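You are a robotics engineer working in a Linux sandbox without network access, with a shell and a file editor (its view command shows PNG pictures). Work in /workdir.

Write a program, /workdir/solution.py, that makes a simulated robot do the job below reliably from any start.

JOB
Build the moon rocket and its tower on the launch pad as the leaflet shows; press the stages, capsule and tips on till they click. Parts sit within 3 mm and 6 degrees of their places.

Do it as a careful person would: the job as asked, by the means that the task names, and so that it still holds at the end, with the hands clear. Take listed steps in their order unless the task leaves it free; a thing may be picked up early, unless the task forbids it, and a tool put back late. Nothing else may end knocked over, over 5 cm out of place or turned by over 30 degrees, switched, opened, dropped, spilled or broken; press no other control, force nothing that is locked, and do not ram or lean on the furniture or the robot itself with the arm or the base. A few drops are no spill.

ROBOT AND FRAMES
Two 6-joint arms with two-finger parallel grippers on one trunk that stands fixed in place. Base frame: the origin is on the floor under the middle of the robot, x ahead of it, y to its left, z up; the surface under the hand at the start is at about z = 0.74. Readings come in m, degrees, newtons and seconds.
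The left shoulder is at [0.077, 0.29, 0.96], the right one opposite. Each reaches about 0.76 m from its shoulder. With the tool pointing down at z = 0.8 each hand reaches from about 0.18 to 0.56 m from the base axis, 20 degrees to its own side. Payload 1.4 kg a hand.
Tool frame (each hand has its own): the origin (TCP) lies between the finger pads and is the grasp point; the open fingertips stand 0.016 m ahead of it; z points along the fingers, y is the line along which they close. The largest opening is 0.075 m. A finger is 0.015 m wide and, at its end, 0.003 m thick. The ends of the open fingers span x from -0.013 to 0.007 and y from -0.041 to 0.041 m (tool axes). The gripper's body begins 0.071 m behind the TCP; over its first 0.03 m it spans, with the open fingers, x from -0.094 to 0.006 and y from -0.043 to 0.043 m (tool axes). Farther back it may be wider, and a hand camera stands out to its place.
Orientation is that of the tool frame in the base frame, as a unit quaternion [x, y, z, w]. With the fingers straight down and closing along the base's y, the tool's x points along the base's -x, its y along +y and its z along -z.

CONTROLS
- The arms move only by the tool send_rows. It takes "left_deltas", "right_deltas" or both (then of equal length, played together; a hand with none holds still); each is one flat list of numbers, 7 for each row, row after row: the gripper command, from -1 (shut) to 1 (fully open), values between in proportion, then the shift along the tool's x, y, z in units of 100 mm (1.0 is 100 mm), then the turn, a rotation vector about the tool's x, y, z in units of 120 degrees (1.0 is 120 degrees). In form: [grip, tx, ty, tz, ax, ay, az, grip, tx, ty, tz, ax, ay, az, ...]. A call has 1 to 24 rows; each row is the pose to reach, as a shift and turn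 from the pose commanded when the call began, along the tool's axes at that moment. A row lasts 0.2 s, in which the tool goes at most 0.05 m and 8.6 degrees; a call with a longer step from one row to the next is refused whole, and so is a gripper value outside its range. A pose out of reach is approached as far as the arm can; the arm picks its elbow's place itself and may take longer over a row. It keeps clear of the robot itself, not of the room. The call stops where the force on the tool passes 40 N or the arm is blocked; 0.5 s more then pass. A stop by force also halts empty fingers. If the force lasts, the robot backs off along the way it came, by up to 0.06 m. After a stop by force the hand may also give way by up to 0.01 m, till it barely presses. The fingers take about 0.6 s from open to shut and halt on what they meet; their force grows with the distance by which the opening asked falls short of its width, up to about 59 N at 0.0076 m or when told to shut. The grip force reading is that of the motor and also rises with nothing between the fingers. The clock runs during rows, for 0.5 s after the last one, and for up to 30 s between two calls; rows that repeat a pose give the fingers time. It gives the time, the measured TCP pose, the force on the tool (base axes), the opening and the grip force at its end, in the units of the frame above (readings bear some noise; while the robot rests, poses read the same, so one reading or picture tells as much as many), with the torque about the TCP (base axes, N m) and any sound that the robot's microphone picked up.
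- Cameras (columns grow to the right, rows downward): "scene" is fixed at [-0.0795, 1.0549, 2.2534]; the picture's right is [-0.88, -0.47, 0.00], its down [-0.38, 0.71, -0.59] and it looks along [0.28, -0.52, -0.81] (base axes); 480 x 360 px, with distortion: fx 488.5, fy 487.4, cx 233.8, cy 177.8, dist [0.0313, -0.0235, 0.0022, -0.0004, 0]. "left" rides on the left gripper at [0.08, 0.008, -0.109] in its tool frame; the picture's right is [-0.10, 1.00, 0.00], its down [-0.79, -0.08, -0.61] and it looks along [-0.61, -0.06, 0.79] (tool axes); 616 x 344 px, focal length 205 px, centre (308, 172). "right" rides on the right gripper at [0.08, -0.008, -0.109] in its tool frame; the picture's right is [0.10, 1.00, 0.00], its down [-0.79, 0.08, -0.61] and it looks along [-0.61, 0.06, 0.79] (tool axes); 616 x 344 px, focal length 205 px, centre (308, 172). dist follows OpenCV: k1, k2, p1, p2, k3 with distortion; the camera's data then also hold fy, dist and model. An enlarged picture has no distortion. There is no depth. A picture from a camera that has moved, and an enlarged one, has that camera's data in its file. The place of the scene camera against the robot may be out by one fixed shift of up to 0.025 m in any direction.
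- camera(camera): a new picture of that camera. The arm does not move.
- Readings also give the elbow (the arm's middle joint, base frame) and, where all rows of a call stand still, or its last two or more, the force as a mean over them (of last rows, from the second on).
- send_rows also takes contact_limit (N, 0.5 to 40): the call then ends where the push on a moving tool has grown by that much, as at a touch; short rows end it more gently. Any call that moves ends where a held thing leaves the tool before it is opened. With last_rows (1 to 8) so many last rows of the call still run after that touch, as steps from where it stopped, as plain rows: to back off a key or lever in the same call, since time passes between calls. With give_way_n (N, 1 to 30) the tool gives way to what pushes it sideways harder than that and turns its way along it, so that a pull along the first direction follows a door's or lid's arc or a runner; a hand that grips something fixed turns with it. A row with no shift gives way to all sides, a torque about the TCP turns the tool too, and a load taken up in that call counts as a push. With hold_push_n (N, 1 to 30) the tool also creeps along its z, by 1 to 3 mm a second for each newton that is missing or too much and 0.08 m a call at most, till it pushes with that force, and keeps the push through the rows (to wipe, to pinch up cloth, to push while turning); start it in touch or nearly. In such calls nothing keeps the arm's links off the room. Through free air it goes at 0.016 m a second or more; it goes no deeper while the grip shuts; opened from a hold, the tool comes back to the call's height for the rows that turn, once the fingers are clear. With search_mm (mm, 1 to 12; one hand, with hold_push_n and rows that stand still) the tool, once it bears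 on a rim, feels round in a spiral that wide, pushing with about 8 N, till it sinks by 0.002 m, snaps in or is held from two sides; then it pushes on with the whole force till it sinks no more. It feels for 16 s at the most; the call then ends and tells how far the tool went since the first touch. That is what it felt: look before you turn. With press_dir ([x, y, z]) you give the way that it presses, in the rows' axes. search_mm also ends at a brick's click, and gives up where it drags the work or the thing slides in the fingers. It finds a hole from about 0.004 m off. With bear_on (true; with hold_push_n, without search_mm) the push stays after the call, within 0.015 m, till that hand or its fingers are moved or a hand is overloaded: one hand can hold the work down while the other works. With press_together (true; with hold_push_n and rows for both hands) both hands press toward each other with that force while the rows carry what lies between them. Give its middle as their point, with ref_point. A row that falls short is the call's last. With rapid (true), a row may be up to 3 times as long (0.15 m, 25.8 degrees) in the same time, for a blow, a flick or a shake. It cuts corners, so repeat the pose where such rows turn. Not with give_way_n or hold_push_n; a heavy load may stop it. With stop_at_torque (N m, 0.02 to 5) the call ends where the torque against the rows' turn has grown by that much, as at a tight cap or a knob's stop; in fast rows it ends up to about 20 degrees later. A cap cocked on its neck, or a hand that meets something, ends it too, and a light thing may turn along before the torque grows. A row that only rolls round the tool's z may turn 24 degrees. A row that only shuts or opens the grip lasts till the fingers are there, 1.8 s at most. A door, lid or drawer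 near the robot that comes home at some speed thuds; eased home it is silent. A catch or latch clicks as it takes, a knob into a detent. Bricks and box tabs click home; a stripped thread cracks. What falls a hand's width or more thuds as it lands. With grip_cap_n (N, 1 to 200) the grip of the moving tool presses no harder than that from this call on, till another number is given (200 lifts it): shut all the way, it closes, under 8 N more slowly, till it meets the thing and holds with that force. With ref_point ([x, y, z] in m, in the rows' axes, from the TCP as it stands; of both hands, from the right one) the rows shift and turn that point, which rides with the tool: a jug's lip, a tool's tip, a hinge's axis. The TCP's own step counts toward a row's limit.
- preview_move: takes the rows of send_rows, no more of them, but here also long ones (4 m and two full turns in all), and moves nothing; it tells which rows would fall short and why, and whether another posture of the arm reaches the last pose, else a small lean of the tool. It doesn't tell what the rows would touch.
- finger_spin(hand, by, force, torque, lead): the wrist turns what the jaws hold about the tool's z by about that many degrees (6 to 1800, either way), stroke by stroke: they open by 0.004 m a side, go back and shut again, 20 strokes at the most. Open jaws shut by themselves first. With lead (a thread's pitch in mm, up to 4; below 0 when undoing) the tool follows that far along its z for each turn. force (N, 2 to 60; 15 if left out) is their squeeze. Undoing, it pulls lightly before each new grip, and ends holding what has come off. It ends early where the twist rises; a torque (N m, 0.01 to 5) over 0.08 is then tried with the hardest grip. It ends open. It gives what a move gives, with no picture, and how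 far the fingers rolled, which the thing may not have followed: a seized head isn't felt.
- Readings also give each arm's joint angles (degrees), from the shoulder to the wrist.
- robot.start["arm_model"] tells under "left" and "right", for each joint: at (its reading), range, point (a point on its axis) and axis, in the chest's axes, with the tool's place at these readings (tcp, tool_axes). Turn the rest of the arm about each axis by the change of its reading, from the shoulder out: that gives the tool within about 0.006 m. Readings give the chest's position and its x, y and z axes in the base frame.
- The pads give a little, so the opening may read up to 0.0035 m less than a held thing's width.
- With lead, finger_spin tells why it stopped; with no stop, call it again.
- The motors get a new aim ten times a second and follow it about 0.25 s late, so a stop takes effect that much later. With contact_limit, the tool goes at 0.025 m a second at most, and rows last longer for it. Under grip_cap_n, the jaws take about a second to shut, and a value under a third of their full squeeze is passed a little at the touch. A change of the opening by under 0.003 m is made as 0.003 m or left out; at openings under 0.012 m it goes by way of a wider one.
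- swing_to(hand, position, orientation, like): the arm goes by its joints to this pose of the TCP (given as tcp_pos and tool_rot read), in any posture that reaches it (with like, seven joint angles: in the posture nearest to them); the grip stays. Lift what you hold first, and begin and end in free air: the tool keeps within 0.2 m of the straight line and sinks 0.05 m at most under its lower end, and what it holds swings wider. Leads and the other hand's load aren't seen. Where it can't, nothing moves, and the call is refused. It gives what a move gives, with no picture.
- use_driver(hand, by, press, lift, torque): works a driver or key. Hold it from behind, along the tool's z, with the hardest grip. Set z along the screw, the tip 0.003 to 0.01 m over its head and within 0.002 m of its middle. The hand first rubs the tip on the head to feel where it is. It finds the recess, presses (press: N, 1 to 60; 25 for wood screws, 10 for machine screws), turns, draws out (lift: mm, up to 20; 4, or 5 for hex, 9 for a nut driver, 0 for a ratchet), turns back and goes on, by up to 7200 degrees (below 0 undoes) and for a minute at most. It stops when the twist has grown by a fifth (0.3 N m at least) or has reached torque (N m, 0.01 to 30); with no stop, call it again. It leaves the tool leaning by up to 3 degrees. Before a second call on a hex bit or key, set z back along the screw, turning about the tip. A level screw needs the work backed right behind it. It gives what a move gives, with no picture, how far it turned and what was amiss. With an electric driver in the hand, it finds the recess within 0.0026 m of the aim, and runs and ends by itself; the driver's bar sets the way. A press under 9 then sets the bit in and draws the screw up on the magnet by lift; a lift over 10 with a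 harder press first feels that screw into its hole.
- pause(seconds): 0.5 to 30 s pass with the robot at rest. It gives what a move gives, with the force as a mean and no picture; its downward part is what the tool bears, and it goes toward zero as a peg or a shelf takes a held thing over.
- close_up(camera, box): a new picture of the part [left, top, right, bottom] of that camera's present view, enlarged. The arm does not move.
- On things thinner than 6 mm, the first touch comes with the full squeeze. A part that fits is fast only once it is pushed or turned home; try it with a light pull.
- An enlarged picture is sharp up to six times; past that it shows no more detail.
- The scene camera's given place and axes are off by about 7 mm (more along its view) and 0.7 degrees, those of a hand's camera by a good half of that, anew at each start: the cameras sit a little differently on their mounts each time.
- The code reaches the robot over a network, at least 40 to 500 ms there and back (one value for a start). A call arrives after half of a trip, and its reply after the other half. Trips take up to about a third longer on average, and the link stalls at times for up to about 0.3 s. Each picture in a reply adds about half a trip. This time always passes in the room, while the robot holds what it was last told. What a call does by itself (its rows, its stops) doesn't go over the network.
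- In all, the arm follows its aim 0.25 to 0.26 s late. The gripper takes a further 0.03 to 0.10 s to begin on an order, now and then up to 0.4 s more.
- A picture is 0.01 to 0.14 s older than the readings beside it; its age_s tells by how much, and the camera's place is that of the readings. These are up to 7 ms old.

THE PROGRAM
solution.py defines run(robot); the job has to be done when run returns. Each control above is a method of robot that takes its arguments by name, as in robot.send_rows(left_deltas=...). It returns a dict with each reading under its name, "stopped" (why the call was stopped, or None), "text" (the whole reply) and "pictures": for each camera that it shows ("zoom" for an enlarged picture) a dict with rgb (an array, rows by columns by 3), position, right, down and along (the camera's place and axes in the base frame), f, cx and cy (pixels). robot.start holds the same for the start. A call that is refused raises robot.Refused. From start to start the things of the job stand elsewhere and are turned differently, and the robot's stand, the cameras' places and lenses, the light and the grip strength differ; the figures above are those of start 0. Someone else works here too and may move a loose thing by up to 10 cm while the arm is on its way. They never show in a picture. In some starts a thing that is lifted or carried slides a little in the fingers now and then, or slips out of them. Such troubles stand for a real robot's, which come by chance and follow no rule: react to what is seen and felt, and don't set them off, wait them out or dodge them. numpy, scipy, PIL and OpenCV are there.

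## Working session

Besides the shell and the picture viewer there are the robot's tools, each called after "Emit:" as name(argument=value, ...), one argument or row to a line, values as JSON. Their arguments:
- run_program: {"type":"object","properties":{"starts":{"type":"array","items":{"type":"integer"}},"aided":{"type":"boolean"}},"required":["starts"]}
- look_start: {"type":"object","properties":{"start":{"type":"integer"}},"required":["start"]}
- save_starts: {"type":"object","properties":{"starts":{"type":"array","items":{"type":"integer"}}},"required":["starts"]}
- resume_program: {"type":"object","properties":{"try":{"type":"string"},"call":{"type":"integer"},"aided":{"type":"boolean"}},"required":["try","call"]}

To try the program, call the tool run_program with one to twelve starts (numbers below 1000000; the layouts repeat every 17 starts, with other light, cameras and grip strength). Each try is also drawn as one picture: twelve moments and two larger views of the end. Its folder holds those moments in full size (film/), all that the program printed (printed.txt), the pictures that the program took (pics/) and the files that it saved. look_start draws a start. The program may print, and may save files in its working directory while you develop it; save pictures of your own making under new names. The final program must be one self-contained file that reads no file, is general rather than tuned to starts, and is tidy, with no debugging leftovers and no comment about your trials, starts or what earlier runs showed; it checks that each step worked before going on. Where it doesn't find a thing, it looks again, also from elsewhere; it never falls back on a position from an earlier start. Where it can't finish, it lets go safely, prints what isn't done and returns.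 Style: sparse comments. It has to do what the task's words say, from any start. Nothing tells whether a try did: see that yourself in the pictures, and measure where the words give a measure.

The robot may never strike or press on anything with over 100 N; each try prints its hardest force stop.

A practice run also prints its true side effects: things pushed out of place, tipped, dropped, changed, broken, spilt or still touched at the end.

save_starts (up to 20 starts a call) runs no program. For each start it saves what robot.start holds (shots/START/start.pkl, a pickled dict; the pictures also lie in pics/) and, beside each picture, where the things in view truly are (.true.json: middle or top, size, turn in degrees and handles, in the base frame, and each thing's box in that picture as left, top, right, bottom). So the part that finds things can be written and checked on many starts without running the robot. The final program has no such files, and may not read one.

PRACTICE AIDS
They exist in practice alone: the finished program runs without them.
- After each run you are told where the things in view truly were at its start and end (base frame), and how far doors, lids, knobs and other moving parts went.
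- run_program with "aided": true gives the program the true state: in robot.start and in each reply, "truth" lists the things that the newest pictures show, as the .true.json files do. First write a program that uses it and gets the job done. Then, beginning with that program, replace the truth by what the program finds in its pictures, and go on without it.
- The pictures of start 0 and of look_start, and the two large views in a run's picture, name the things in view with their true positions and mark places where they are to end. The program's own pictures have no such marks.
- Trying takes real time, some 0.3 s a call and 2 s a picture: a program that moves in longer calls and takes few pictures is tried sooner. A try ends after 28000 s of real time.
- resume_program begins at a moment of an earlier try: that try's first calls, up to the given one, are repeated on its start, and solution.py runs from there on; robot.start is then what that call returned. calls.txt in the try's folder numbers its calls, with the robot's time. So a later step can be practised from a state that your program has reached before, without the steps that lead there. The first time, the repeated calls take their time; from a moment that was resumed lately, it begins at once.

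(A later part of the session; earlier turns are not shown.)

```bash
cd /workdir; cat dev/plan.py; cat dev/devrun.py dev/sol_dev.py
```

```text
from find import *
from arm import *

TRUNK = Shape().box(-200, 140, -420, 420, 0, 950, False).done()
BACK, LIFT = 0.05, 0.018
HOP = 1.0


def hand_spheres():
    """Rows of x, y, z and radius in the tool's frame, and the side to which the opening moves the sphere."""
    rows = []
    for z in (16, 12.5, 9, 5, 1, -3, -8, -13, -19, -26, -34, -43, -53, -62):
        thick = np.interp(z, (-55, -12.5, 16), (25.5, 7.7, 2.9)) / 2
        far = np.interp(z, (-52, -45, -35, -25, -15, -5, 5, 17.5), (-95, -80, -61, -48, -37, -28, -19, -8))
        for t in np.linspace(0, 1, 4 if z > 10 else 6):
            r = max(1.45, thick * (1 - 0.5 * t))
            rows += [((6 - r) * (1 - t) + (far + r) * t, side * r, z, r, side / MM) for side in (-1, 1)]
    rows += [(x, y, -79, 15, 0) for x in np.linspace(-83, -5, 5) for y in np.linspace(-32, 32, 4)]
    rows += [(-44, 0, z, 36, 0) for z in range(-110, -200, -28)] + [(x, 0, -125, 15, 0) for x in (0, 20, 40, 60)]
    return np.array(rows + [(89, y, -121, 26, 0) for y in (-8, 8)]) * MM


HAND = hand_spheres()
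LIMB_RADII = np.array([50, 42, 42, 42, 42, 47, 35, 35, 35, 35, 35]) * MM


def hand_points(T, opening):
    columns = np.concatenate([T[..., :3, :], T[..., :3, 1:2] * np.asarray(opening)[..., None, None] / 2], -1)
    return np.swapaxes(columns @ np.c_[HAND[:, :3], np.ones(len(HAND)), HAND[:, 4]].T, -1, -2)


def limb_points(arm, q):
    """Centres of spheres along the forearm and the wrist."""
    F = arm.cal.base() @ np.stack(frames(arm.hand, q + arm.cal.p[6:12])[2:5:2])
    forearm = [(0, 0, 0)] + [(-FORE_OFF, 0, z) for z in np.linspace(0.04, FORE, 5)]
    return np.concatenate([apply(F[0], forearm), apply(F[1], np.outer(np.linspace(-0.07, 0.07, 5), EX))], -2)


class Space:
    """The room and the bodies in it, as obstacles."""

    def __init__(self, room, bodies):
        self.room = room
        self.bodies = [(shape, inv(T), P.min(0), P.max(0)) for shape, T in bodies for P in [apply(T, shape.points)]]

    def clearance(self, P, radii, most=0.02, floor=2.5):
        """The least distance of each set of spheres; that from the floor counts so many times, or not at all."""
        radii = radii + np.zeros(P.shape[1])
        lows, highs = P - radii[:, None] - most, P + radii[:, None] + most
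        d = np.minimum((P[..., 2] - self.room.floor(P, 0.003) - radii) * floor, most) if floor else np.full(P.shape[:2], most)
        lowest, highest = lows.min((0, 1), initial=9), highs.max((0, 1), initial=-9)
        for shape, back, low, high in self.bodies:
            if (lowest < high).all() and (highest > low).all():
                near = lows[..., 2] < high[2]
                for k in (0, 1):
                    near &= (lows[..., k] < high[k]) & (highs[..., k] > low[k])
                i, j = np.divmod(np.flatnonzero(near), len(radii))
                if len(i):
                    d[i, j] = np.minimum(d[i, j], shape.distance(apply(back, P[i, j])) - radii[j])
        return d.min(-1)

    def hand(self, T, opening, **options):
        opening = np.broadcast_to(opening, len(T))
        return np.concatenate([self.clearance(hand_points(T[k:k + 200], opening[k:k + 200]), HAND[:, 3], **options)
                               for k in range(0, len(T) + 1, 200)])

    def along(self, arm, qs):
        """Clearance of the whole arm and of what it holds, at each set of joint angles."""
        T, options = arm.tool(qs), dict(most=0.03, floor=1)
        d = np.minimum(self.hand(T, max(arm.opening, arm.width), **options), self.clearance(limb_points(arm, qs), LIMB_RADII, **options))
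        if arm.held:
            d = np.minimum(d, self.clearance(apply(T @ arm.hold, arm.held.kind.skin), 0.0, **options))
        return d

    def route(self, arm, goal):
        """Joint angles to pass on a free way to the goal; None if there is none."""
        ends, rng = np.array([arm.q, goal]), np.random.default_rng(1)
        T = arm.tool(ends)
        tight = self.along(arm, ends) - 0.001
        vias = [[q] for q in ends]
        for q, Te, out in zip(ends, T, vias):
            for height in (0.04, 0.09, 0.16):
                out += [arm.joints(shift(z=height) @ Te), arm.joints(shift(z=height / 2) @ Te @ shift(z=-height / 2))]
            out += [q + (rad([0, -10, 90, 70, 0, 0]) - q) * (0, k, k, k, k, 0) for k in (0.3, 0.6, 1)]
            out += [q + rng.normal(rad([0, -12, -8, 0, 0, 0]), rad([15, 10, 12, 15, 15, 25])) for _ in range(8)]
        known = {}

        def slack(a, b):
            if (id(a), id(b)) not in known:
                qs = np.linspace(a, b, int(np.abs(b - a).max() / rad(2.5)) + 2)
                apart = norm(arm.tool(qs)[:, None, :3, 3] - T[:, :3, 3], axis=2) + 0.05 * np.abs(qs[:, None] - ends).max(2)
                known[id(a), id(b)] = (self.along(arm, qs) - np.minimum((tight + 0.15 * apart).min(1), 0.025)).min()
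            return known[id(a), id(b)]

        ways = [[vias[0][0], a, b, vias[1][0]] for a, b in product(*vias) if min(joint_room(a), joint_room(b)) >= 0]
        ways.sort(key=lambda way: norm(np.diff(way, axis=0) * (1, 1, 1, 0.6, 0.5, 0.4), axis=1).sum())
        for least in (0, -0.006):
            for way in ways:
                if all(slack(way[k], way[k + 1]) >= least for k in (0, 2, 1)):
                    return way[1:]
        return None


class Holds:
    """Ways to hold a kind of part: poses of the tool in the part's frame, with the width and a cost for each.

    A grip is (x, y, lowest z, highest z, direction of closing, width, heights to aim at, cost), in mm and degrees."""

    def __init__(self, kind, grips, steepest, on_pad=((-1, 6), (-1, 11)), askew=()):
        found = []
        for x, y, low, high, closing, width, heights, cost in grips:
            line = np.array([(x, y, z) for z in np.arange(low + 0.25, high, 0.5)]) * MM
            for z, tilt, (across, depth) in product(heights, np.arange(-steepest, steepest + 1, 7.5), on_pad):
                H = shift(x * MM, y * MM, z * MM) @ turn(2, rad(closing - 90)) @ turn(1, rad(180 + tilt)) @ shift(-across * MM, 0, -depth * MM)
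                u, _, w = apply(inv(H), line).T / MM
                touch = 0.5 * ((u > -8) & (u < 5.5) & (w > -10) & (w < 16)).sum()
                if touch >= 6:
                    found.append((H, width * MM, cost + 0.5 * np.exp((6 - touch) / 3) + 0.04 * max(0, depth - 9) * abs(np.sin(rad(tilt)))))
        for angle, side, tilt, (across, depth) in product(askew, (-1, 1), (0, 15, -15, 30, -30, 37.5, -37.5, -45, -52.5), on_pad[1:]):
            for A in turn(0, rad([side * angle, side * angle + 180])):
                P = kind.shape.points[np.abs(kind.shape.points[:, 0]) < 1e-6]
                along = P @ A[:3, 1]
                middle = (P[along < along.min() + 1e-4].mean(0) + P[along > along.max() - 1e-4].mean(0)) / 2
                found.append((shift(*middle) @ A @ turn(1, rad(90 + tilt)) @ shift(-across * MM, 0, -depth * MM), np.ptp(along), 0.5 + 0.04 * depth))
        H, width, cost = map(np.array, zip(*found))
        keep = np.ones(len(H), bool)
        for back in (0, 0.01, 0.025):
            free = kind.shape.distance(hand_points(H @ shift(z=-back), width + 0.001)) - HAND[:, 3]
            keep &= (free > 0.006 * (HAND[:, 4] == 0)).all(1)
        self.H, self.width, self.cost = H[keep], width[keep], cost[keep]
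        self.spins = turn(2, np.linspace(0, 2 * np.pi, kind.fold or 24, endpoint=False))


HOLDS = {
    TAIL: Holds(TAIL, [(0, 0, 0, 48, c, 44, (28, 38), 0.001 * abs(c)) for c in (-50, -25, 0, 25, 50)], 90),
    FIN: Holds(FIN, [(0, y, 12, top, c, 4, (top - 18, top - 10), 0) for y, top in ((-2, 54), (6, 46), (14, 36)) for c in (0, 180)], 45),
    BOOSTER: Holds(BOOSTER, [(0, 17, 12, 122, c, 25, (100, 112), 0) for c in (0, 180)] + [(0, 0, 12, 122, 90, 59, (35, 75, 95, 112), 0.15)]
                   + [(0, 0, 12, 122, 90 + c, 25 + 34 * np.cos(rad(c)), (35, 70, 105), 0.5 + abs(c) / 40) for c in (-16, -8, 8, 16)], 90),
    FIRST: Holds(FIRST, [(0, 0, 10, 84, 90, 44, (45, 62, 75), 0), (0, 0, 84, 108, 90, 24, (92, 99), 0.1)], 105),
    YOKE: Holds(YOKE, [(0, 0, 0, 14, c, 44, (7, 9, 11), 0.005 * abs(c - 90)) for c in (75, 90, 105)], 45),
    TIP: Holds(TIP, [(0, 0, 0, 14, 90, 25, (7, 9, 11), 0)], 135, ((-1, 6), (-1, 11), (-1, 13)), (45, 67, 90)),
    SECOND: Holds(SECOND, [(0, 0, 26, 46, 90, 35, (36, 40), 0), (0, 0, 0, 14, 90, 44, (7, 10), 0.15)], 135, askew=(65, 90)),
    CAPSULE: Holds(CAPSULE, [(0, 0, 0, 11, 90, 35, (5.5, 7, 9), 0), (0, 0, 27, 34, 90, 7, (31, 33), 0.8)], 135, askew=(90,)),
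    SPIKE: Holds(SPIKE, [(0, 0, 0, 16, 90, 15, (8, 11), 0)], 135, ((-1, 6), (-1, 11), (-1, 13), (2.5, 13), (-5, 13)), (75, 90)),
    TOWER: Holds(TOWER, [(0, 0, 0, 170, 90, 22, (115, 140, 158), 0)], 90),
}
LEANS = {TIP: (7, 14, 21), SPIKE: (4, 8), CAPSULE: (10, 20, 30), SECOND: (7, 14)}


class Planner:
    """Chooses the arm and hold that take a part to its seat, by way of free spots on the mat where needed."""

    def __init__(self, arms, kind, spaces):
        self.arms, self.kind, self.holds, self.spaces = arms, kind, HOLDS[kind], spaces

    def rate(self, poses, rise=LIFT, tight=0.004, press=0.0, among=True):
        """The cost of each arm's being at each of the part's poses with each hold."""
        holds, around = self.holds, self.spaces[None]
        cost = np.full((len(poses), len(self.arms), len(holds.H)), np.inf)
        level = poses[:, 2, :3] @ holds.H[:, :3, 1].T
        i, j = np.nonzero((poses[:, 2, :3] @ holds.H[:, :3, 2].T < -0.25) & (np.abs(level) < 0.55) & among)
        T = poses[i] @ holds.H[j]
        lowest = T[:, 2, :3] @ HAND[:, :3].T + T[:, 2, 3:] + np.outer(T[:, 2, 1] * holds.width[j] / 2, HAND[:, 4]) - HAND[:, 3]
        keep = lowest.min(1) > around.room.floor(poses[i, :3, 3], -0.03) - 0.002
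        i, j, T = i[keep], j[keep], T[keep]
        q = np.array([arm.joints(T) for arm in self.arms])
        keep = (joint_room(q) > rad(5)).any(0)
        i, j, T, q, free = i[keep], j[keep], T[keep], q[:, keep], np.full(keep.sum(), 1.0)
        for up, back, widen in ((0, 0, 0.004), (0, 0, 0), (0, 0.015, 0.004), (0, 0.04, 0.004), (LIFT, 0, 0)):
            free = np.minimum(free, around.hand(shift(z=up) @ T @ shift(z=-back), holds.width[j] + widen))
            keep = free > 0.0003
            i, j, T, q, free = i[keep], j[keep], T[keep], q[:, keep], free[keep]
        for a, arm in enumerate(self.arms):
            room = joint_room(np.array([q[a], arm.joints(T @ shift(z=-BACK)), arm.joints(shift(z=rise) @ T)])).min(0)
            k = np.nonzero(room > rad(4))[0]
            limbs = limb_points(arm, q[a, k])
            wide = np.minimum(self.spaces[arm].clearance(limbs, LIMB_RADII, floor=1), self.spaces[arm, 'robot'].hand(T[k], holds.width[j[k]], floor=0))
            lever = norm(limbs[:, 5, :2] - poses[i[k], :2, 3], axis=1)
            cost[i[k], a, j[k]] = (1.5 * np.exp(-free[k] / tight) + 0.8 * np.exp((rad(4) - room[k]) / rad(7)) + 2 * level[i[k], j[k]] ** 2
                                   + 0.3 * (1 + T[k, 2, 2]) + press * (lever / 0.1) ** 2 + np.where(wide > 0.004, np.exp(-np.abs(wide) / 0.005), np.inf))
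        return cost.reshape(len(poses), -1)

    def spots(self, count):
        space = self.spaces[None]
        P = lattice(space.room.low + 0.03, space.room.high - 0.025, 0.01, MAT_Z + 0.012).reshape(-1, 3)
        free = space.clearance(P[:, None], 0.0, 0.08, 0)
        between = np.mean([arm.cal.base()[:3, 3] + BASE[arm.hand] for arm in self.arms], 0) + 0.32 * EX
        worth = np.where(free > norm(self.kind.shape.high[:2]) * 0.75 + 0.014, free - 0.2 * norm((P - between)[:, :2], axis=1), -np.inf)
        out = []
        while len(out) < count and worth.max() > -np.inf:
            out.append((*P[np.argmax(worth), :2], MAT_Z))
            worth[norm(P - P[np.argmax(worth)], axis=1) < 0.045] = -np.inf
        return out

    def stopovers(self, spot, rest):
        """For each way to rest at the spot: the costs of picking up and of setting down, and the poses to set down."""
        kind, spins, upright = self.kind, self.holds.spins, rest[2, 2] > 0.99
        yaws = np.arange(0, 2 * np.pi / (kind.fold or 24) - 0.01 if upright else 6.28, rad(22.5 if upright else 30))
        states = shift(*spot) @ turn(2, yaws) @ rest
        free = self.spaces[None].clearance(apply(states, kind.skin) + EZ * 0.001, 0.0, floor=0)
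        out = []
        for state, room in zip(states[free > 0.008], free[free > 0.008]):
            poses = state @ spins
            pick = self.rate(poses) + np.exp(-room / 0.006)
            place = pick
            for lean in LEANS.get(kind, ()) if upright else ():
                for side in (-1, 1):
                    tipped = turn(1, rad(side * lean))
                    leaning = shift(z=-apply(tipped, kind.shape.points)[:, 2].min()) @ state @ spins @ tipped
                    flat = (side * self.holds.H[:, 0, 2] > 0.7) & (place.min(0).reshape(len(self.arms), -1).min(0) > 1)
                    place = np.vstack([place, self.rate(leaning, among=flat) + 0.8 * (lean / LEANS[kind][-1]) ** 2])
                    poses = np.concatenate([poses, leaning])
            out.append((pick.min(0), place.min(0), poses[place.argmin(0)], state))
        return out

    def plan(self, T, seat, rise, press, shunned=()):
        """The first move: arm, hold, the part's pose as it is taken and as it is left, and how it will rest."""
        kind, spins = self.kind, self.holds.spins
        if not kind.fold and T[2, 2] < 0.99:
            T = frame_z(T[:3, 2], -EZ, T[:3, 3])
        fee = HOP + np.tile(self.holds.cost, len(self.arms))
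        start, end = self.rate(T @ spins), self.rate(seat @ spins, rise, 0.0025, press)
        stops = [(np.full(len(fee), np.inf), end.min(0), (seat @ spins)[end.argmin(0)], None)]
        batches = [(spot, kind.rests[0]) for spot in self.spots(10)] + [(spot, rest) for rest in kind.rests[1:2] for spot in self.spots(4)]
        for k in range(len(batches) + 1):
            pick, place, onward = np.array([s[0] for s in stops]), np.array([s[1] for s in stops]), np.r_[0, [np.inf] * (len(stops) - 1)]
            for _ in range(3):
                onward[1:] = (pick + fee + (place + onward[:, None]).min(0)).min(1)[1:]
            total = start.min(0) + fee + (place + onward[:, None]).min(0)
            total[list(shunned)] += 2
            if k == len(batches) or total.min() < 2.1 + (0.9 + 0.1 * k) * (k > 2):
                break
            stops += self.stopovers(*batches[k])
        best = np.argmin(total)
        if np.isinf(total[best]):
            return None
        stop = stops[np.argmin(place[:, best] + onward)]
        a, j = divmod(best, len(self.holds.H))
        return Move(self.arms[a], best, self.holds.H[j], self.holds.width[j], (T @ spins)[np.argmin(start[:, best])], stop[2][best], stop[3], total[best])


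class Move:
    def __init__(self, arm, number, H, width, start, end, rest, cost):
        self.arm, self.number, self.H, self.width, self.start, self.end, self.rest, self.cost = arm, number, H, width, start, end, rest, cost
"""Development wrapper: tracing, overlays and checkpoints round the real program."""
import os,sys,json,pickle,time,traceback,io
os.environ['OMP_NUM_THREADS']=os.environ['OPENBLAS_NUM_THREADS']='1'
import job as J, arm as A, tools, cv2, numpy as np
from job import *
cv2.setNumThreads(1)
np.set_printoptions(precision=1,suppress=True,linewidth=200)
class Spy:
    def __init__(s,robot): s.robot=robot; s.start=robot.start; s.n=0; s.truth={}; s.Refused=robot.Refused; s.t=0
    def __getattr__(s,name):
        f=getattr(s.robot,name)
        def call(**k):
            s.n+=1; r=f(**k); s.last=r; s.t=r.get('time',s.t)
            if r.get('truth'): s.truth=r['truth']
            if name=='send_rows':
                t=[l for l in r['text'].split('\n') if l.split(':')[0] not in r or 'sound' in l.lower()]
                if r['stopped'] or t: log('   !!',r['stopped'],t)
            return r
        return call
OUT=None; SPY=None; CFG={}
def log(*a):
    print('%4d'%SPY.n,*a,file=OUT,flush=True)
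def mm(v): return np.r_[v[:3]*1000,deg(v[3:])] if len(v)==6 else np.asarray(v)*1000
KINDS={k.name:k for k in KIT}; SHAPES={id(k.shape):k.name for k in KIT}
class P(pickle.Pickler):
    def persistent_id(s,o):
        if isinstance(o,Kind): return ('k',o.name)
        if isinstance(o,Step): return ('s',STEPS.index(o))
        if isinstance(o,Spy): return ('r',0)
class U(pickle.Unpickler):
    def persistent_load(s,p): return {'k':lambda:KINDS[p[1]],'s':lambda:STEPS[p[1]],'r':lambda:SPY}[p[0]]()
def wrapm(cls,name,before=None,after=None):
    f=getattr(cls,name)
    def g(*a,**k):
        if before: before(*a,**k)
        r=f(*a,**k)
        if after: after(r,*a,**k)
        return r
    setattr(cls,name,g)
def truth_of(name,near):
    from t4 import NAME
    th=SPY.truth if isinstance(SPY.truth,list) else SPY.truth.get('things',[])
    c=[t for t in th if t['name'] in NAME and NAME[t['name']].name==name]
    if not c: return ''
    t=min(c,key=lambda t:norm(near-t['centre'])); return 'true %s y%s t%s'%(mm(np.array(t['centre'])-near),t['yaw'],t['tilt'])
def install():
    os.makedirs('ov',exist_ok=True); os.makedirs('ck',exist_ok=True)
    def fitted(r,shape,T,views,*a,**k):
        who=sys._getframe(2).f_code.co_name; name=SHAPES.get(id(shape),'group')
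        log('  fit',who,name,'sc %.2f n %d'%(r.score,r.count),'d',mm(gap(T@shift(*shape.middle),r.T@shift(*shape.middle))),'sd',mm(np.sqrt(np.diag(r.cov)))[:3],truth_of(name,apply(r.T,shape.middle)))
        oth=a[2] if len(a)>2 else k.get('others',())
        cv2.imwrite('ov/%04d_%s_%s.jpg'%(SPY.n,who,name.replace(' ','')),tools.draw(views[-1],[(shape,r.T)],1,0.8,oth),[1,80])
        if CFG.get('keep'):
            vs=[v.posed(v.T) for v in views]
            for v in vs: v.cache={}
            with open('ov/%04d_%s_%s.pkl'%(SPY.n,who,name.replace(' ','')),'wb') as f: P(f).dump((shape,T,vs,a,k))
    wrapm(J,'fit_pose',after=fitted)
    def ck(job,*a,**k):
        with open('ck/%d.pkl'%SPY.n,'wb') as f: P(f).dump(job)
    def planned(m,job,thing,*a,**k):
        tilt=lambda T:deg(np.arccos(-T[2,2]))*(1 if T[2,0]>0 else -1)
        log('PLAN t%.0f cpu%.0f'%(SPY.t,time.process_time()),thing.kind.name,mm(thing.T[:3,3]),m and '%s cost %.1f w%.0f tilt %.0f->%.0f %s H%s'%(m.arm.hand,m.cost,m.width*1000,tilt(m.start@m.H),tilt(m.end@m.H),'seat' if m.rest is None else 'rest %s %.0f'%(mm(m.rest[:3,3]),deg(np.arccos(m.rest[2,2]))),mm(m.H[:3,3])))
    wrapm(Job,'plan',ck,planned)
    for n in ('seat','set_down'): wrapm(Job,n,lambda job,*a,n=n,**k:log(n))
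    def at(tag):
        def f(r,arm,T,*a,**k): log('  '+tag,'err',mm(gap(T,arm.tool())),'F',arm.force,'w %.1f'%(arm.width*1000),*([np.array(a[0])[-1]] if tag=='push' else []))
        return f
    for n in ('line','settle','push'): wrapm(Arm,n,after=at(n))
    wrapm(Arm,'grip',after=lambda r,arm,*a,**k:log('  grip %.1f -> %.1f'%(arm.opening*1000,arm.width*1000),'f',SPY.last[arm.hand+'_gripper_force']))
    wrapm(Job,'go',after=lambda r,job,arm,*a,**k:log('  go',arm.hand,deg(arm.q).round()))
    wrapm(Arm,'recalibrate',after=lambda r,arm,vs:log('  cal n%d'%len(arm.cal.seen),mm(gap(vs[0].T,r[0].T))))
    wrapm(Job,'lower',after=lambda r,job,arm,aim,step:log('LOWER',step.kind.name,r,mm(gap(aim,arm.tool()@arm.hold))))
    wrapm(Setback,'__init__',lambda s,*a:log('SETBACK',*a))
def run(robot,main):
    global OUT,SPY
    OUT=open('trace.txt','w'); SPY=Spy(robot)
    if os.path.exists('/workdir/dev/cfg.json'): CFG.update(json.load(open('/workdir/dev/cfg.json')))
    install(); job=None
    if robot.start.get('time',1)>0.01:
        job=U(open(CFG['resume'],'rb')).load(); SPY.n=int(os.path.basename(CFG['resume'])[:-4])
    try: main(SPY,job,CFG)
    except Exception:
        traceback.print_exc(file=OUT); print(traceback.format_exc()[-400:])
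    pickle.dump(A.LOG,open('log.pkl','wb'))
    log('END t%.0f cpu%.0f'%(SPY.t,time.process_time()))
import sys
sys.path.insert(0,'/workdir/dev')
import devrun
from job import *
def main(robot,job,cfg):
    if job is None:
        job=Job(robot); job.survey()
    for step in STEPS[:cfg.get('steps',99)]:
        if not any(t.step is step for t in job.things):
            if not job.do(step): print('no plan',step.kind.name); return
def run(robot): devrun.run(robot,main)
```

```bash
cd /workdir; cat dev/kin.py dev/vis.py
```

```text
import numpy as np
from scipy.spatial.transform import Rotation as Rot

rad, deg = np.radians, np.degrees
norm = np.linalg.norm
EX, EY, EZ = np.eye(3)
MM = 0.001


def unit(v):
    v = np.asarray(v, float)
    return v / np.maximum(norm(v, axis=-1, keepdims=True), 1e-12)


def rotv(v):
    return Rot.from_rotvec(np.asarray(v, float)).as_matrix()


def logr(R):
    return Rot.from_matrix(R).as_rotvec()


def turn(axis, angle):
    """Rotation (4x4) about the coordinate axis 0, 1 or 2; the angle may be an array."""
    angle = np.asarray(angle, float)
    T = np.zeros(angle.shape + (4, 4))
    i, j = (axis + 1) % 3, (axis + 2) % 3
    T[..., axis, axis] = T[..., 3, 3] = 1
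    T[..., i, i] = T[..., j, j] = np.cos(angle)
    T[..., j, i] = np.sin(angle)
    T[..., i, j] = -np.sin(angle)
    return T


def pose(R=None, p=(0, 0, 0)):
    R, p = np.eye(3) if R is None else np.asarray(R), np.asarray(p, float)
    T = np.zeros(np.broadcast_shapes(R.shape[:-2], p.shape[:-1]) + (4, 4))
    T[..., :3, :3], T[..., :3, 3], T[..., 3, 3] = R, p, 1
    return T


def shift(x=0.0, y=0.0, z=0.0):
    return pose(None, np.stack(np.broadcast_arrays(x, y, z), -1))


def inv(T):
    Rt = np.swapaxes(T[..., :3, :3], -1, -2)
    return pose(Rt, -(Rt @ T[..., :3, 3:])[..., 0])


def apply(T, P):
    return np.asarray(P) @ np.swapaxes(T[..., :3, :3], -1, -2) + (T[..., None, :3, 3] if T.ndim > 2 else T[:3, 3])


def twist(v):
    return pose(rotv(v[3:]), v[:3])


def gap(A, B):
    """Shift and rotation vector, in world axes, that take the pose A to B."""
    return np.r_[B[:3, 3] - A[:3, 3], logr(B[:3, :3] @ A[:3, :3].T)]


def moved(T, v):
    return pose(rotv(v[3:]) @ T[:3, :3], T[:3, 3] + v[:3])


def frame_z(z, x_hint, p):
    z = unit(z)
    y = unit(np.cross(z, x_hint))
    return pose(np.stack([np.cross(y, z), y, z + 0 * y], -1), p)


def wrap(a, period=2 * np.pi):
    return (a + period / 2) % period - period / 2


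UPPER, FORE, FORE_OFF, WRIST, TOOL, TOOL_OFF = 0.264, 0.245, 0.06, 0.0737, 0.1666, 0.044
BASE = {'left': np.array([0.06, 0.3, 0.96]), 'right': np.array([0.06, -0.3, 0.96])}
SIDE = {'left': 1, 'right': -1}
Q_MIN, Q_MAX = rad([-148, -88, 16, -88, -88, -118]), rad([148, 118, 175, 88, 88, 118])
AXES = (2, 1, 1, 1, 0, 2)
LINKS = [shift(0.02), shift(z=UPPER), shift(-FORE_OFF, 0, FORE), shift(z=WRIST), shift(z=TOOL), shift(TOOL_OFF)]


def frames(hand, q):
    """Frames of the six joints (yaw, shoulder, elbow, pitch, side, roll) and of the TCP."""
    T, out = pose(None, BASE[hand]), []
    for j in range(6):
        T = T @ turn(AXES[j], q[..., j])
        out.append(T)
        T = T @ LINKS[j]
    return out + [T]


def fk(hand, q):
    return frames(hand, q)[-1]


def jacobian(hand, q, point=None):
    F = frames(hand, q)
    point = F[6][:3, 3] if point is None else point
    axes = np.array([F[j][:3, AXES[j]] for j in range(6)])
    return np.vstack([np.cross(axes, point - np.array([f[:3, 3] for f in F[:6]])).T, axes.T])


def ik(hand, T):
    """Joint angles, elbow up; NaN where the pose is out of reach."""
    z = T[..., :3, 2]
    w = T[..., :3, 3] - TOOL_OFF * T[..., :3, 0] - TOOL * z - BASE[hand]
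    yaw = np.arctan2(w[..., 1], w[..., 0])
    ahead = z[..., 0] * np.cos(yaw) + z[..., 1] * np.sin(yaw)
    side = np.arcsin(np.clip(z[..., 0] * np.sin(yaw) - z[..., 1] * np.cos(yaw), -1, 1))
    pitch = wrap(np.arctan2(ahead, z[..., 2]) - 2.2) + 2.2
    r = np.hypot(w[..., 0], w[..., 1]) - 0.02 - WRIST * np.sin(pitch)
    h = w[..., 2] - WRIST * np.cos(pitch)
    fore = np.hypot(FORE, FORE_OFF)
    c = (r * r + h * h - UPPER ** 2 - fore ** 2) / (2 * UPPER * fore)
    bend = np.where(np.abs(c) <= 1, np.arccos(np.clip(c, -1, 1)), np.nan)
    shoulder = np.arctan2(r, h) - np.arctan2(fore * np.sin(bend), UPPER + fore * c)
    elbow = bend + np.arctan2(FORE_OFF, FORE)
    M = inv(turn(2, yaw) @ turn(1, pitch) @ turn(0, side)) @ T
    return np.stack([yaw, shoulder, elbow, pitch - shoulder - elbow, side, np.arctan2(M[..., 1, 0], M[..., 0, 0])], -1)


def joint_room(q):
    return np.nan_to_num(np.minimum(q - Q_MIN, Q_MAX - q), nan=-1).min(-1)


def read_joints(reply, hand):
    """Joint angles from the joint readings and the finer TCP reading together."""
    s, a = SIDE[hand], reply[hand + '_joint angles']
    q = rad([-s * a[0], a[1], a[3], a[4], s * (90 - a[5]), -s * a[6]])
    T = pose(Rot.from_quat(reply[hand + '_tool_rot']).as_matrix(), reply[hand + '_tcp_pos'])
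    weight = np.repeat([10.0, 0.5], 3)
    A = np.vstack([jacobian(hand, q) * weight[:, None], np.eye(6)])
    return q + np.linalg.lstsq(A, np.r_[gap(fk(hand, q), T) * weight, np.zeros(6)], rcond=None)[0]


LINK_MASS = np.array([0, 1.47, 0.98, 0.47, 0.4, 0.8])
PLAY = rad([0.19, 0.04, 0.04, 0.08, 0.06, 0.03])
MOUNT = {'left': twist([0.0796, 0.0087, -0.1102, -0.4963, -0.5476, 1.602]),
         'right': twist([0.0802, -0.0074, -0.1096, -0.5335, -0.4836, 1.4146])}


def weight_torque(hand, q):
    F = frames(hand, q)
    P = np.stack([f[..., :3, 3] for f in F[:6]], -2)
    axes = np.stack([f[..., :3, k] for f, k in zip(F, AXES)], -2)
    centres = (P + np.roll(P, -1, -2)) / 2
    centres[..., 4, :] = P[..., 4, :] + 0.02 * F[5][..., :3, 2]
    centres[..., 5, :] = P[..., 4, :] + 0.07 * F[5][..., :3, 2] + 0.01 * F[5][..., :3, 0]
    beyond = np.triu(np.ones((6, 6))) * LINK_MASS
    lever = beyond @ centres - beyond.sum(1)[:, None] * P
    return 9.81 * (lever[..., 0] * axes[..., 1] - lever[..., 1] * axes[..., 0])


class Calibration:
    """Where an arm's camera truly is, given the readings; fitted to camera poses seen on the mat's grid.

    The unknowns: shift and turn of the arm's base, joint offsets, camera mount, sag under weight, play."""
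    MEAN = np.r_[0, 0, -0.003, 0, rad(-0.8), 0, np.zeros(12), rad([0, 0.045, 0.05, 0.33, 0.75, 0.5]), -0.85 * PLAY]
    SPREAD = np.r_[0.02, 0.006, 0.004, rad([0.3, 0.6, 2.5]), rad([0.01, 0.5, 0.5, 2.2, 1.8, 1.8]), [0.004] * 3,
                   rad([0.5, 0.7, 0.7]), rad([0.001, 0.01, 0.03, 0.08, 0.15, 0.4]), rad([0.05, 0.02, 0.02, 0.02, 0.03, 0.02])]
    NOISE = np.r_[0.0004, 0.0005, 0.0004, rad([0.07, 0.07, 0.09])]

    def __init__(self, hand):
        self.hand, self.seen = hand, []
        self.mean, self.p, self.cov = self.MEAN.copy(), self.MEAN.copy(), np.diag(self.SPREAD ** 2)

    def base(self):
        return shift(*BASE[self.hand]) @ twist(self.p[:6]) @ shift(*-BASE[self.hand])

    def mount(self):
        return MOUNT[self.hand] @ twist(self.p[12:18])

    def bend(self, q, play=0):
        return self.p[6:12] + self.p[18:24] * weight_torque(self.hand, q) + self.p[24:30] * play

    def camera(self, q, play=0):
        return self.base() @ fk(self.hand, q + self.bend(q, play)) @ self.mount()

    def slopes(self, q, play, C):
        J = jacobian(self.hand, q, C[:3, 3])
        base = np.eye(6)
        base[:3, 3:] = np.cross(np.eye(3), C[:3, 3] - BASE[self.hand]).T
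        return np.hstack([base, J, np.kron(np.eye(2), C[:3, :3]), J * weight_torque(self.hand, q), J * play])

    def fit(self):
        for with_y in (0, 0, 1, 1) if len(self.seen) < 8 else (1, 1):
            H = np.diag(self.SPREAD ** -2.0)
            g = H @ (self.mean - self.p)
            rows = []
            for q, play, seen, x_period, cov in self.seen:
                C = self.camera(q, play)
                rows.append((gap(C, seen), self.slopes(q, play, C), x_period, cov))
            centre = np.angle(sum(np.exp(2j * np.pi * row[0][1] / 0.01) for row in rows)) / (2 * np.pi) * 0.01
            for e, J, x_period, cov in rows:
                e[0], e[1] = wrap(e[0], x_period), wrap(e[1] - centre, 0.01) + centre
                W = np.linalg.inv(cov + np.diag(self.NOISE ** 2 + np.eye(6)[1] * (1 - with_y)))
                if len(rows) > 7:
                    W /= np.sqrt(1 + e @ W @ e / 30)
                H += J.T @ W @ J
                g += J.T @ W @ e
            self.cov = np.linalg.inv(H)
            self.p = self.p + self.cov @ g
import copy
import cv2
from kin import *

MAT_Z, TABLE_Z = 0.748, 0.74


class View:
    """A picture with its pinhole, the camera's pose T and the bodies near the lens that hide things."""

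    def __init__(self, picture, T, cast):
        self.rgb, self.T, self.cast = np.ascontiguousarray(picture['rgb']), T, cast
        self.f, self.c = float(picture['f']), np.array([picture['cx'], picture['cy']], float) - 0.5
        self.h, self.w = self.rgb.shape[:2]
        self.near, self.cache = [], {}

    def blurred(self, step):
        level = int(round(np.log2(step) * 1.5))
        if level not in self.cache:
            self.cache[level] = cv2.GaussianBlur(self.rgb.astype(np.float32), (0, 0), 0.7 * 2 ** (level / 1.5))
        return self.cache[level]

    def posed(self, T):
        """The same picture, with the camera's pose given anew."""
        view = copy.copy(self)
        view.T, view.near = T, [(shape, T @ inv(self.T) @ Tn, slack) for shape, Tn, slack in self.near]
        return view

    def pix(self, Pc):
        return Pc[..., :2] / np.maximum(Pc[..., 2:], 1e-3) * self.f + self.c

    def project(self, P):
        return self.pix((np.asarray(P) - self.T[:3, 3]) @ self.T[:3, :3])

    def sample(self, image, P):
        """What an image of this view's size holds where the points fall; 0 outside."""
        Pc = (np.asarray(P) - self.T[:3, 3]) @ self.T[:3, :3]
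        u, v = np.moveaxis(np.rint(self.pix(Pc)).astype(int), -1, 0)
        inside = (u >= 0) & (u < self.w) & (v >= 0) & (v < self.h) & (Pc[..., 2] > 0)
        return image[v * inside, u * inside] * inside

    def paint(self, image, shape, T, value, rim=3):
        """Fills the shape's silhouette."""
        for _, points in shape.solids:
            P = apply(inv(self.T) @ T, points)
            front, back = P[P[:, 2] > 0.005], P[P[:, 2] <= 0.005]
            if len(front):
                cut = front[:, None] + (back - front[:, None]) * ((0.005 - front[:, None, 2:]) / (back[:, 2:] - front[:, None, 2:]))
                hull = cv2.convexHull(self.pix(np.vstack([front, cut.reshape(-1, 3)])).clip(-3e4, 3e4).round().astype(np.int32))
                cv2.fillConvexPoly(image, hull, value)
                if rim:
                    cv2.polylines(image, [hull], True, value, 2 * rim)
        return image

    def rays(self, uv):
        uv = np.asarray(uv, float)
        return np.concatenate([(uv - self.c) / self.f, np.ones(uv.shape[:-1] + (1,))], -1)

    def on_plane(self, uv, z):
        d = self.rays(uv) @ self.T[:3, :3].T
        return self.T[:3, 3] + d * ((z - self.T[2, 3]) / np.minimum(d[..., 2:], -1e-3))


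def green_mask(rgb):
    f = cv2.GaussianBlur(rgb, (0, 0), 1.5).astype(np.float32) + 4
    r, g, b = f[..., 0], f[..., 1], f[..., 2]
    return (g > 1.1 * r) & (g > 0.98 * b) & (g > 25)


def chroma(rgb):
    """Logarithms of red and of blue over green."""
    f = np.log(cv2.GaussianBlur(rgb.astype(np.float32), (0, 0), 1.2) + 4)
    return f[..., ::2] - f[..., 1:2]


def ridge_points(view):
    """Rays through the thin bright lines on the mat, the planes that hold those lines, and their strength."""
    g = cv2.GaussianBlur(np.log(view.rgb.astype(np.float32) @ np.float32([0.45, 0.35, 0.2]) + 30), (0, 0), 1.1)
    gy, gx = np.gradient(g)
    gxx, gyy, gxy = (cv2.Sobel(g, cv2.CV_32F, *order, ksize=3) / 4 for order in ((2, 0), (0, 2), (1, 1)))
    half = np.hypot((gxx - gyy) / 2, gxy)
    low = (gxx + gyy) / 2 - half
    angle = 0.5 * np.arctan2(-2 * gxy, gyy - gxx)
    nx, ny = np.cos(angle), np.sin(angle)
    t = -(gx * nx + gy * ny) / np.minimum(low, -1e-6)
    mask = cv2.erode(green_mask(view.rgb).astype(np.uint8), np.ones((5, 5), np.uint8), borderValue=0) > 0
    ok = mask & (low < -0.003) & (np.abs(t) < 0.55) & (np.abs(low + 2 * half) < -0.6 * low)
    v, u = np.nonzero(ok)
    ray = view.rays(np.c_[u + (t * nx)[ok], v + (t * ny)[ok]])
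    return ray, unit(np.cross(ray, np.c_[-ny[ok], nx[ok], 0 * u])), -low[ok], np.full(len(u), view.f)


def grid_pose(views, T0):
    """The camera's pose from the mat's grid: a line at every cm, a heavy one at every 5 cm of x. Also x's period and the doubt."""
    ray, normal, power, f = (np.concatenate(x) for x in zip(*map(ridge_points, views)))
    steep = -unit(ray @ T0[:3, :3].T)[:, 2]
    keep = np.nonzero((steep > 0.2) & (0.01 * f * steep ** 2 * norm(ray, axis=1) > 4 * (T0[2, 3] - MAT_Z)))[0]
    if len(keep) < 600:
        return None
    luck = np.minimum(power[keep], np.percentile(power[keep], 60)) * np.random.default_rng(0).random(len(keep))
    keep = keep[np.argsort(-luck)[:9000]]
    ray, normal, power, f = ray[keep], normal[keep], power[keep], f[keep]
    weight = np.minimum(power / np.median(power), 3)
    for trust in (0.03, 0.003, 0.0003):
        R = T0[:3, :3]
        for scale in (0.15, 0.12, 0.1, 0.08, 0.06, 0.05, 0.04, 0.04):
            n = normal @ R.T
            axis = (np.abs(n[:, 0]) < np.abs(n[:, 1])).astype(int)
            along = np.eye(3)[1 - axis]
            e, J = (n * along).sum(1), np.cross(n, along)
            w = weight / (1 + (e / scale) ** 2) ** 2
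            w /= w.sum()
            R = rotv(np.linalg.solve((J.T * w) @ J + trust * np.eye(3), trust * logr(T0[:3, :3] @ R.T) - J.T @ (w * e))) @ R
        ok = np.abs(e) < 0.15
        if min((axis[ok] == 0).sum(), (axis[ok] == 1).sum()) > 150:
            found = lay_grid(pose(R, T0[:3, 3]), ray[ok], axis[ok], weight[ok], f[ok], power[ok])
            if found and norm(gap(T0, found[0])[3:]) < rad(10):
                return found
    return None


def lay_grid(T0, ray, axis, weight, f, power):
    R, p, each = T0[:3, :3], T0[:3, 3], np.arange(len(ray))
    d = ray @ R.T
    flat, height = d[:, :2] / np.maximum(-d[:, 2:], 0.05), p[2] - MAT_Z
    sample = flat[::max(1, len(flat) // 150)]
    near = np.exp(-((flat - sample[:, None]) ** 2).sum(2) * (height / 0.06) ** 2) * weight / (1 + (flat ** 2).sum(1))
    centre = sample[np.argmax(np.minimum(near @ (axis == 0), near @ (axis == 1)))]
    far = norm(flat - centre, axis=1) * height
    close = far < 0.11
    heights = np.maximum(height + np.arange(-0.035, 0.035, 0.001), 0.02)
    wave = np.exp(2j * np.pi * heights[:, None] * (flat - centre)[each, axis][close] / 0.01 - (far[close] / 0.055) ** 2) * weight[close]
    sums = np.stack([wave[:, axis[close] == k].sum(1) for k in (0, 1)], 1)
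    best = np.argmax(np.abs(sums).sum(1))
    p = np.r_[p[:2] + wrap(-np.angle(sums[best]) / (2 * np.pi) * 0.01 - p[:2] - centre * heights[best], 0.01), MAT_Z + heights[best]]
    for reach in (0.05, 0.05, 0.06, 0.08, 0.1, 0.13, 0.17, 0.22, 0.3, 1, 1, 1):
        d = ray @ R.T
        d[:, 2] = np.minimum(d[:, 2], -0.05)
        s = (MAT_Z - p[2]) / d[:, 2]
        x = (p + d * s[:, None])[each, axis]
        e = wrap(x, 0.01)
        g = np.eye(3)[axis] - EZ * (d[each, axis] / d[:, 2])[:, None]
        J = np.c_[g, np.cross(d * s[:, None], g)]
        pixel = norm(g, axis=1) * np.maximum(s, 0.01) / f
        sigma = np.minimum(0.0015, pixel * 0.7 + (0.0006 if reach < 1 else 0.00005))
        w = weight * (far < reach) / (1 + (e / sigma) ** 2) ** 2 / pixel ** 2
        H = (J.T * w) @ J + np.diag([1e2] * 3 + [1e3] * 3)
        step = -np.linalg.solve(H, J.T @ (w * e))
        p, R = p + step[:3], rotv(step[3:]) @ R
    hit = np.abs(e) < np.minimum(0.001, pixel + 0.0001)
    if np.average(hit, weights=weight) < 0.7 or np.diag(np.linalg.inv(H))[3:].max() > rad(0.1) ** 2:
        return None
    mass = np.bincount(np.round(x / 0.01).astype(int) % 5, power * hit * (axis == 0), 5)
    p[0] -= 0.01 * np.argmax(mass)
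    return pose(R, p), 0.05 if mass.max() > 2 * np.sort(mass)[-2] else 0.01, 30 * np.linalg.inv(H)
```

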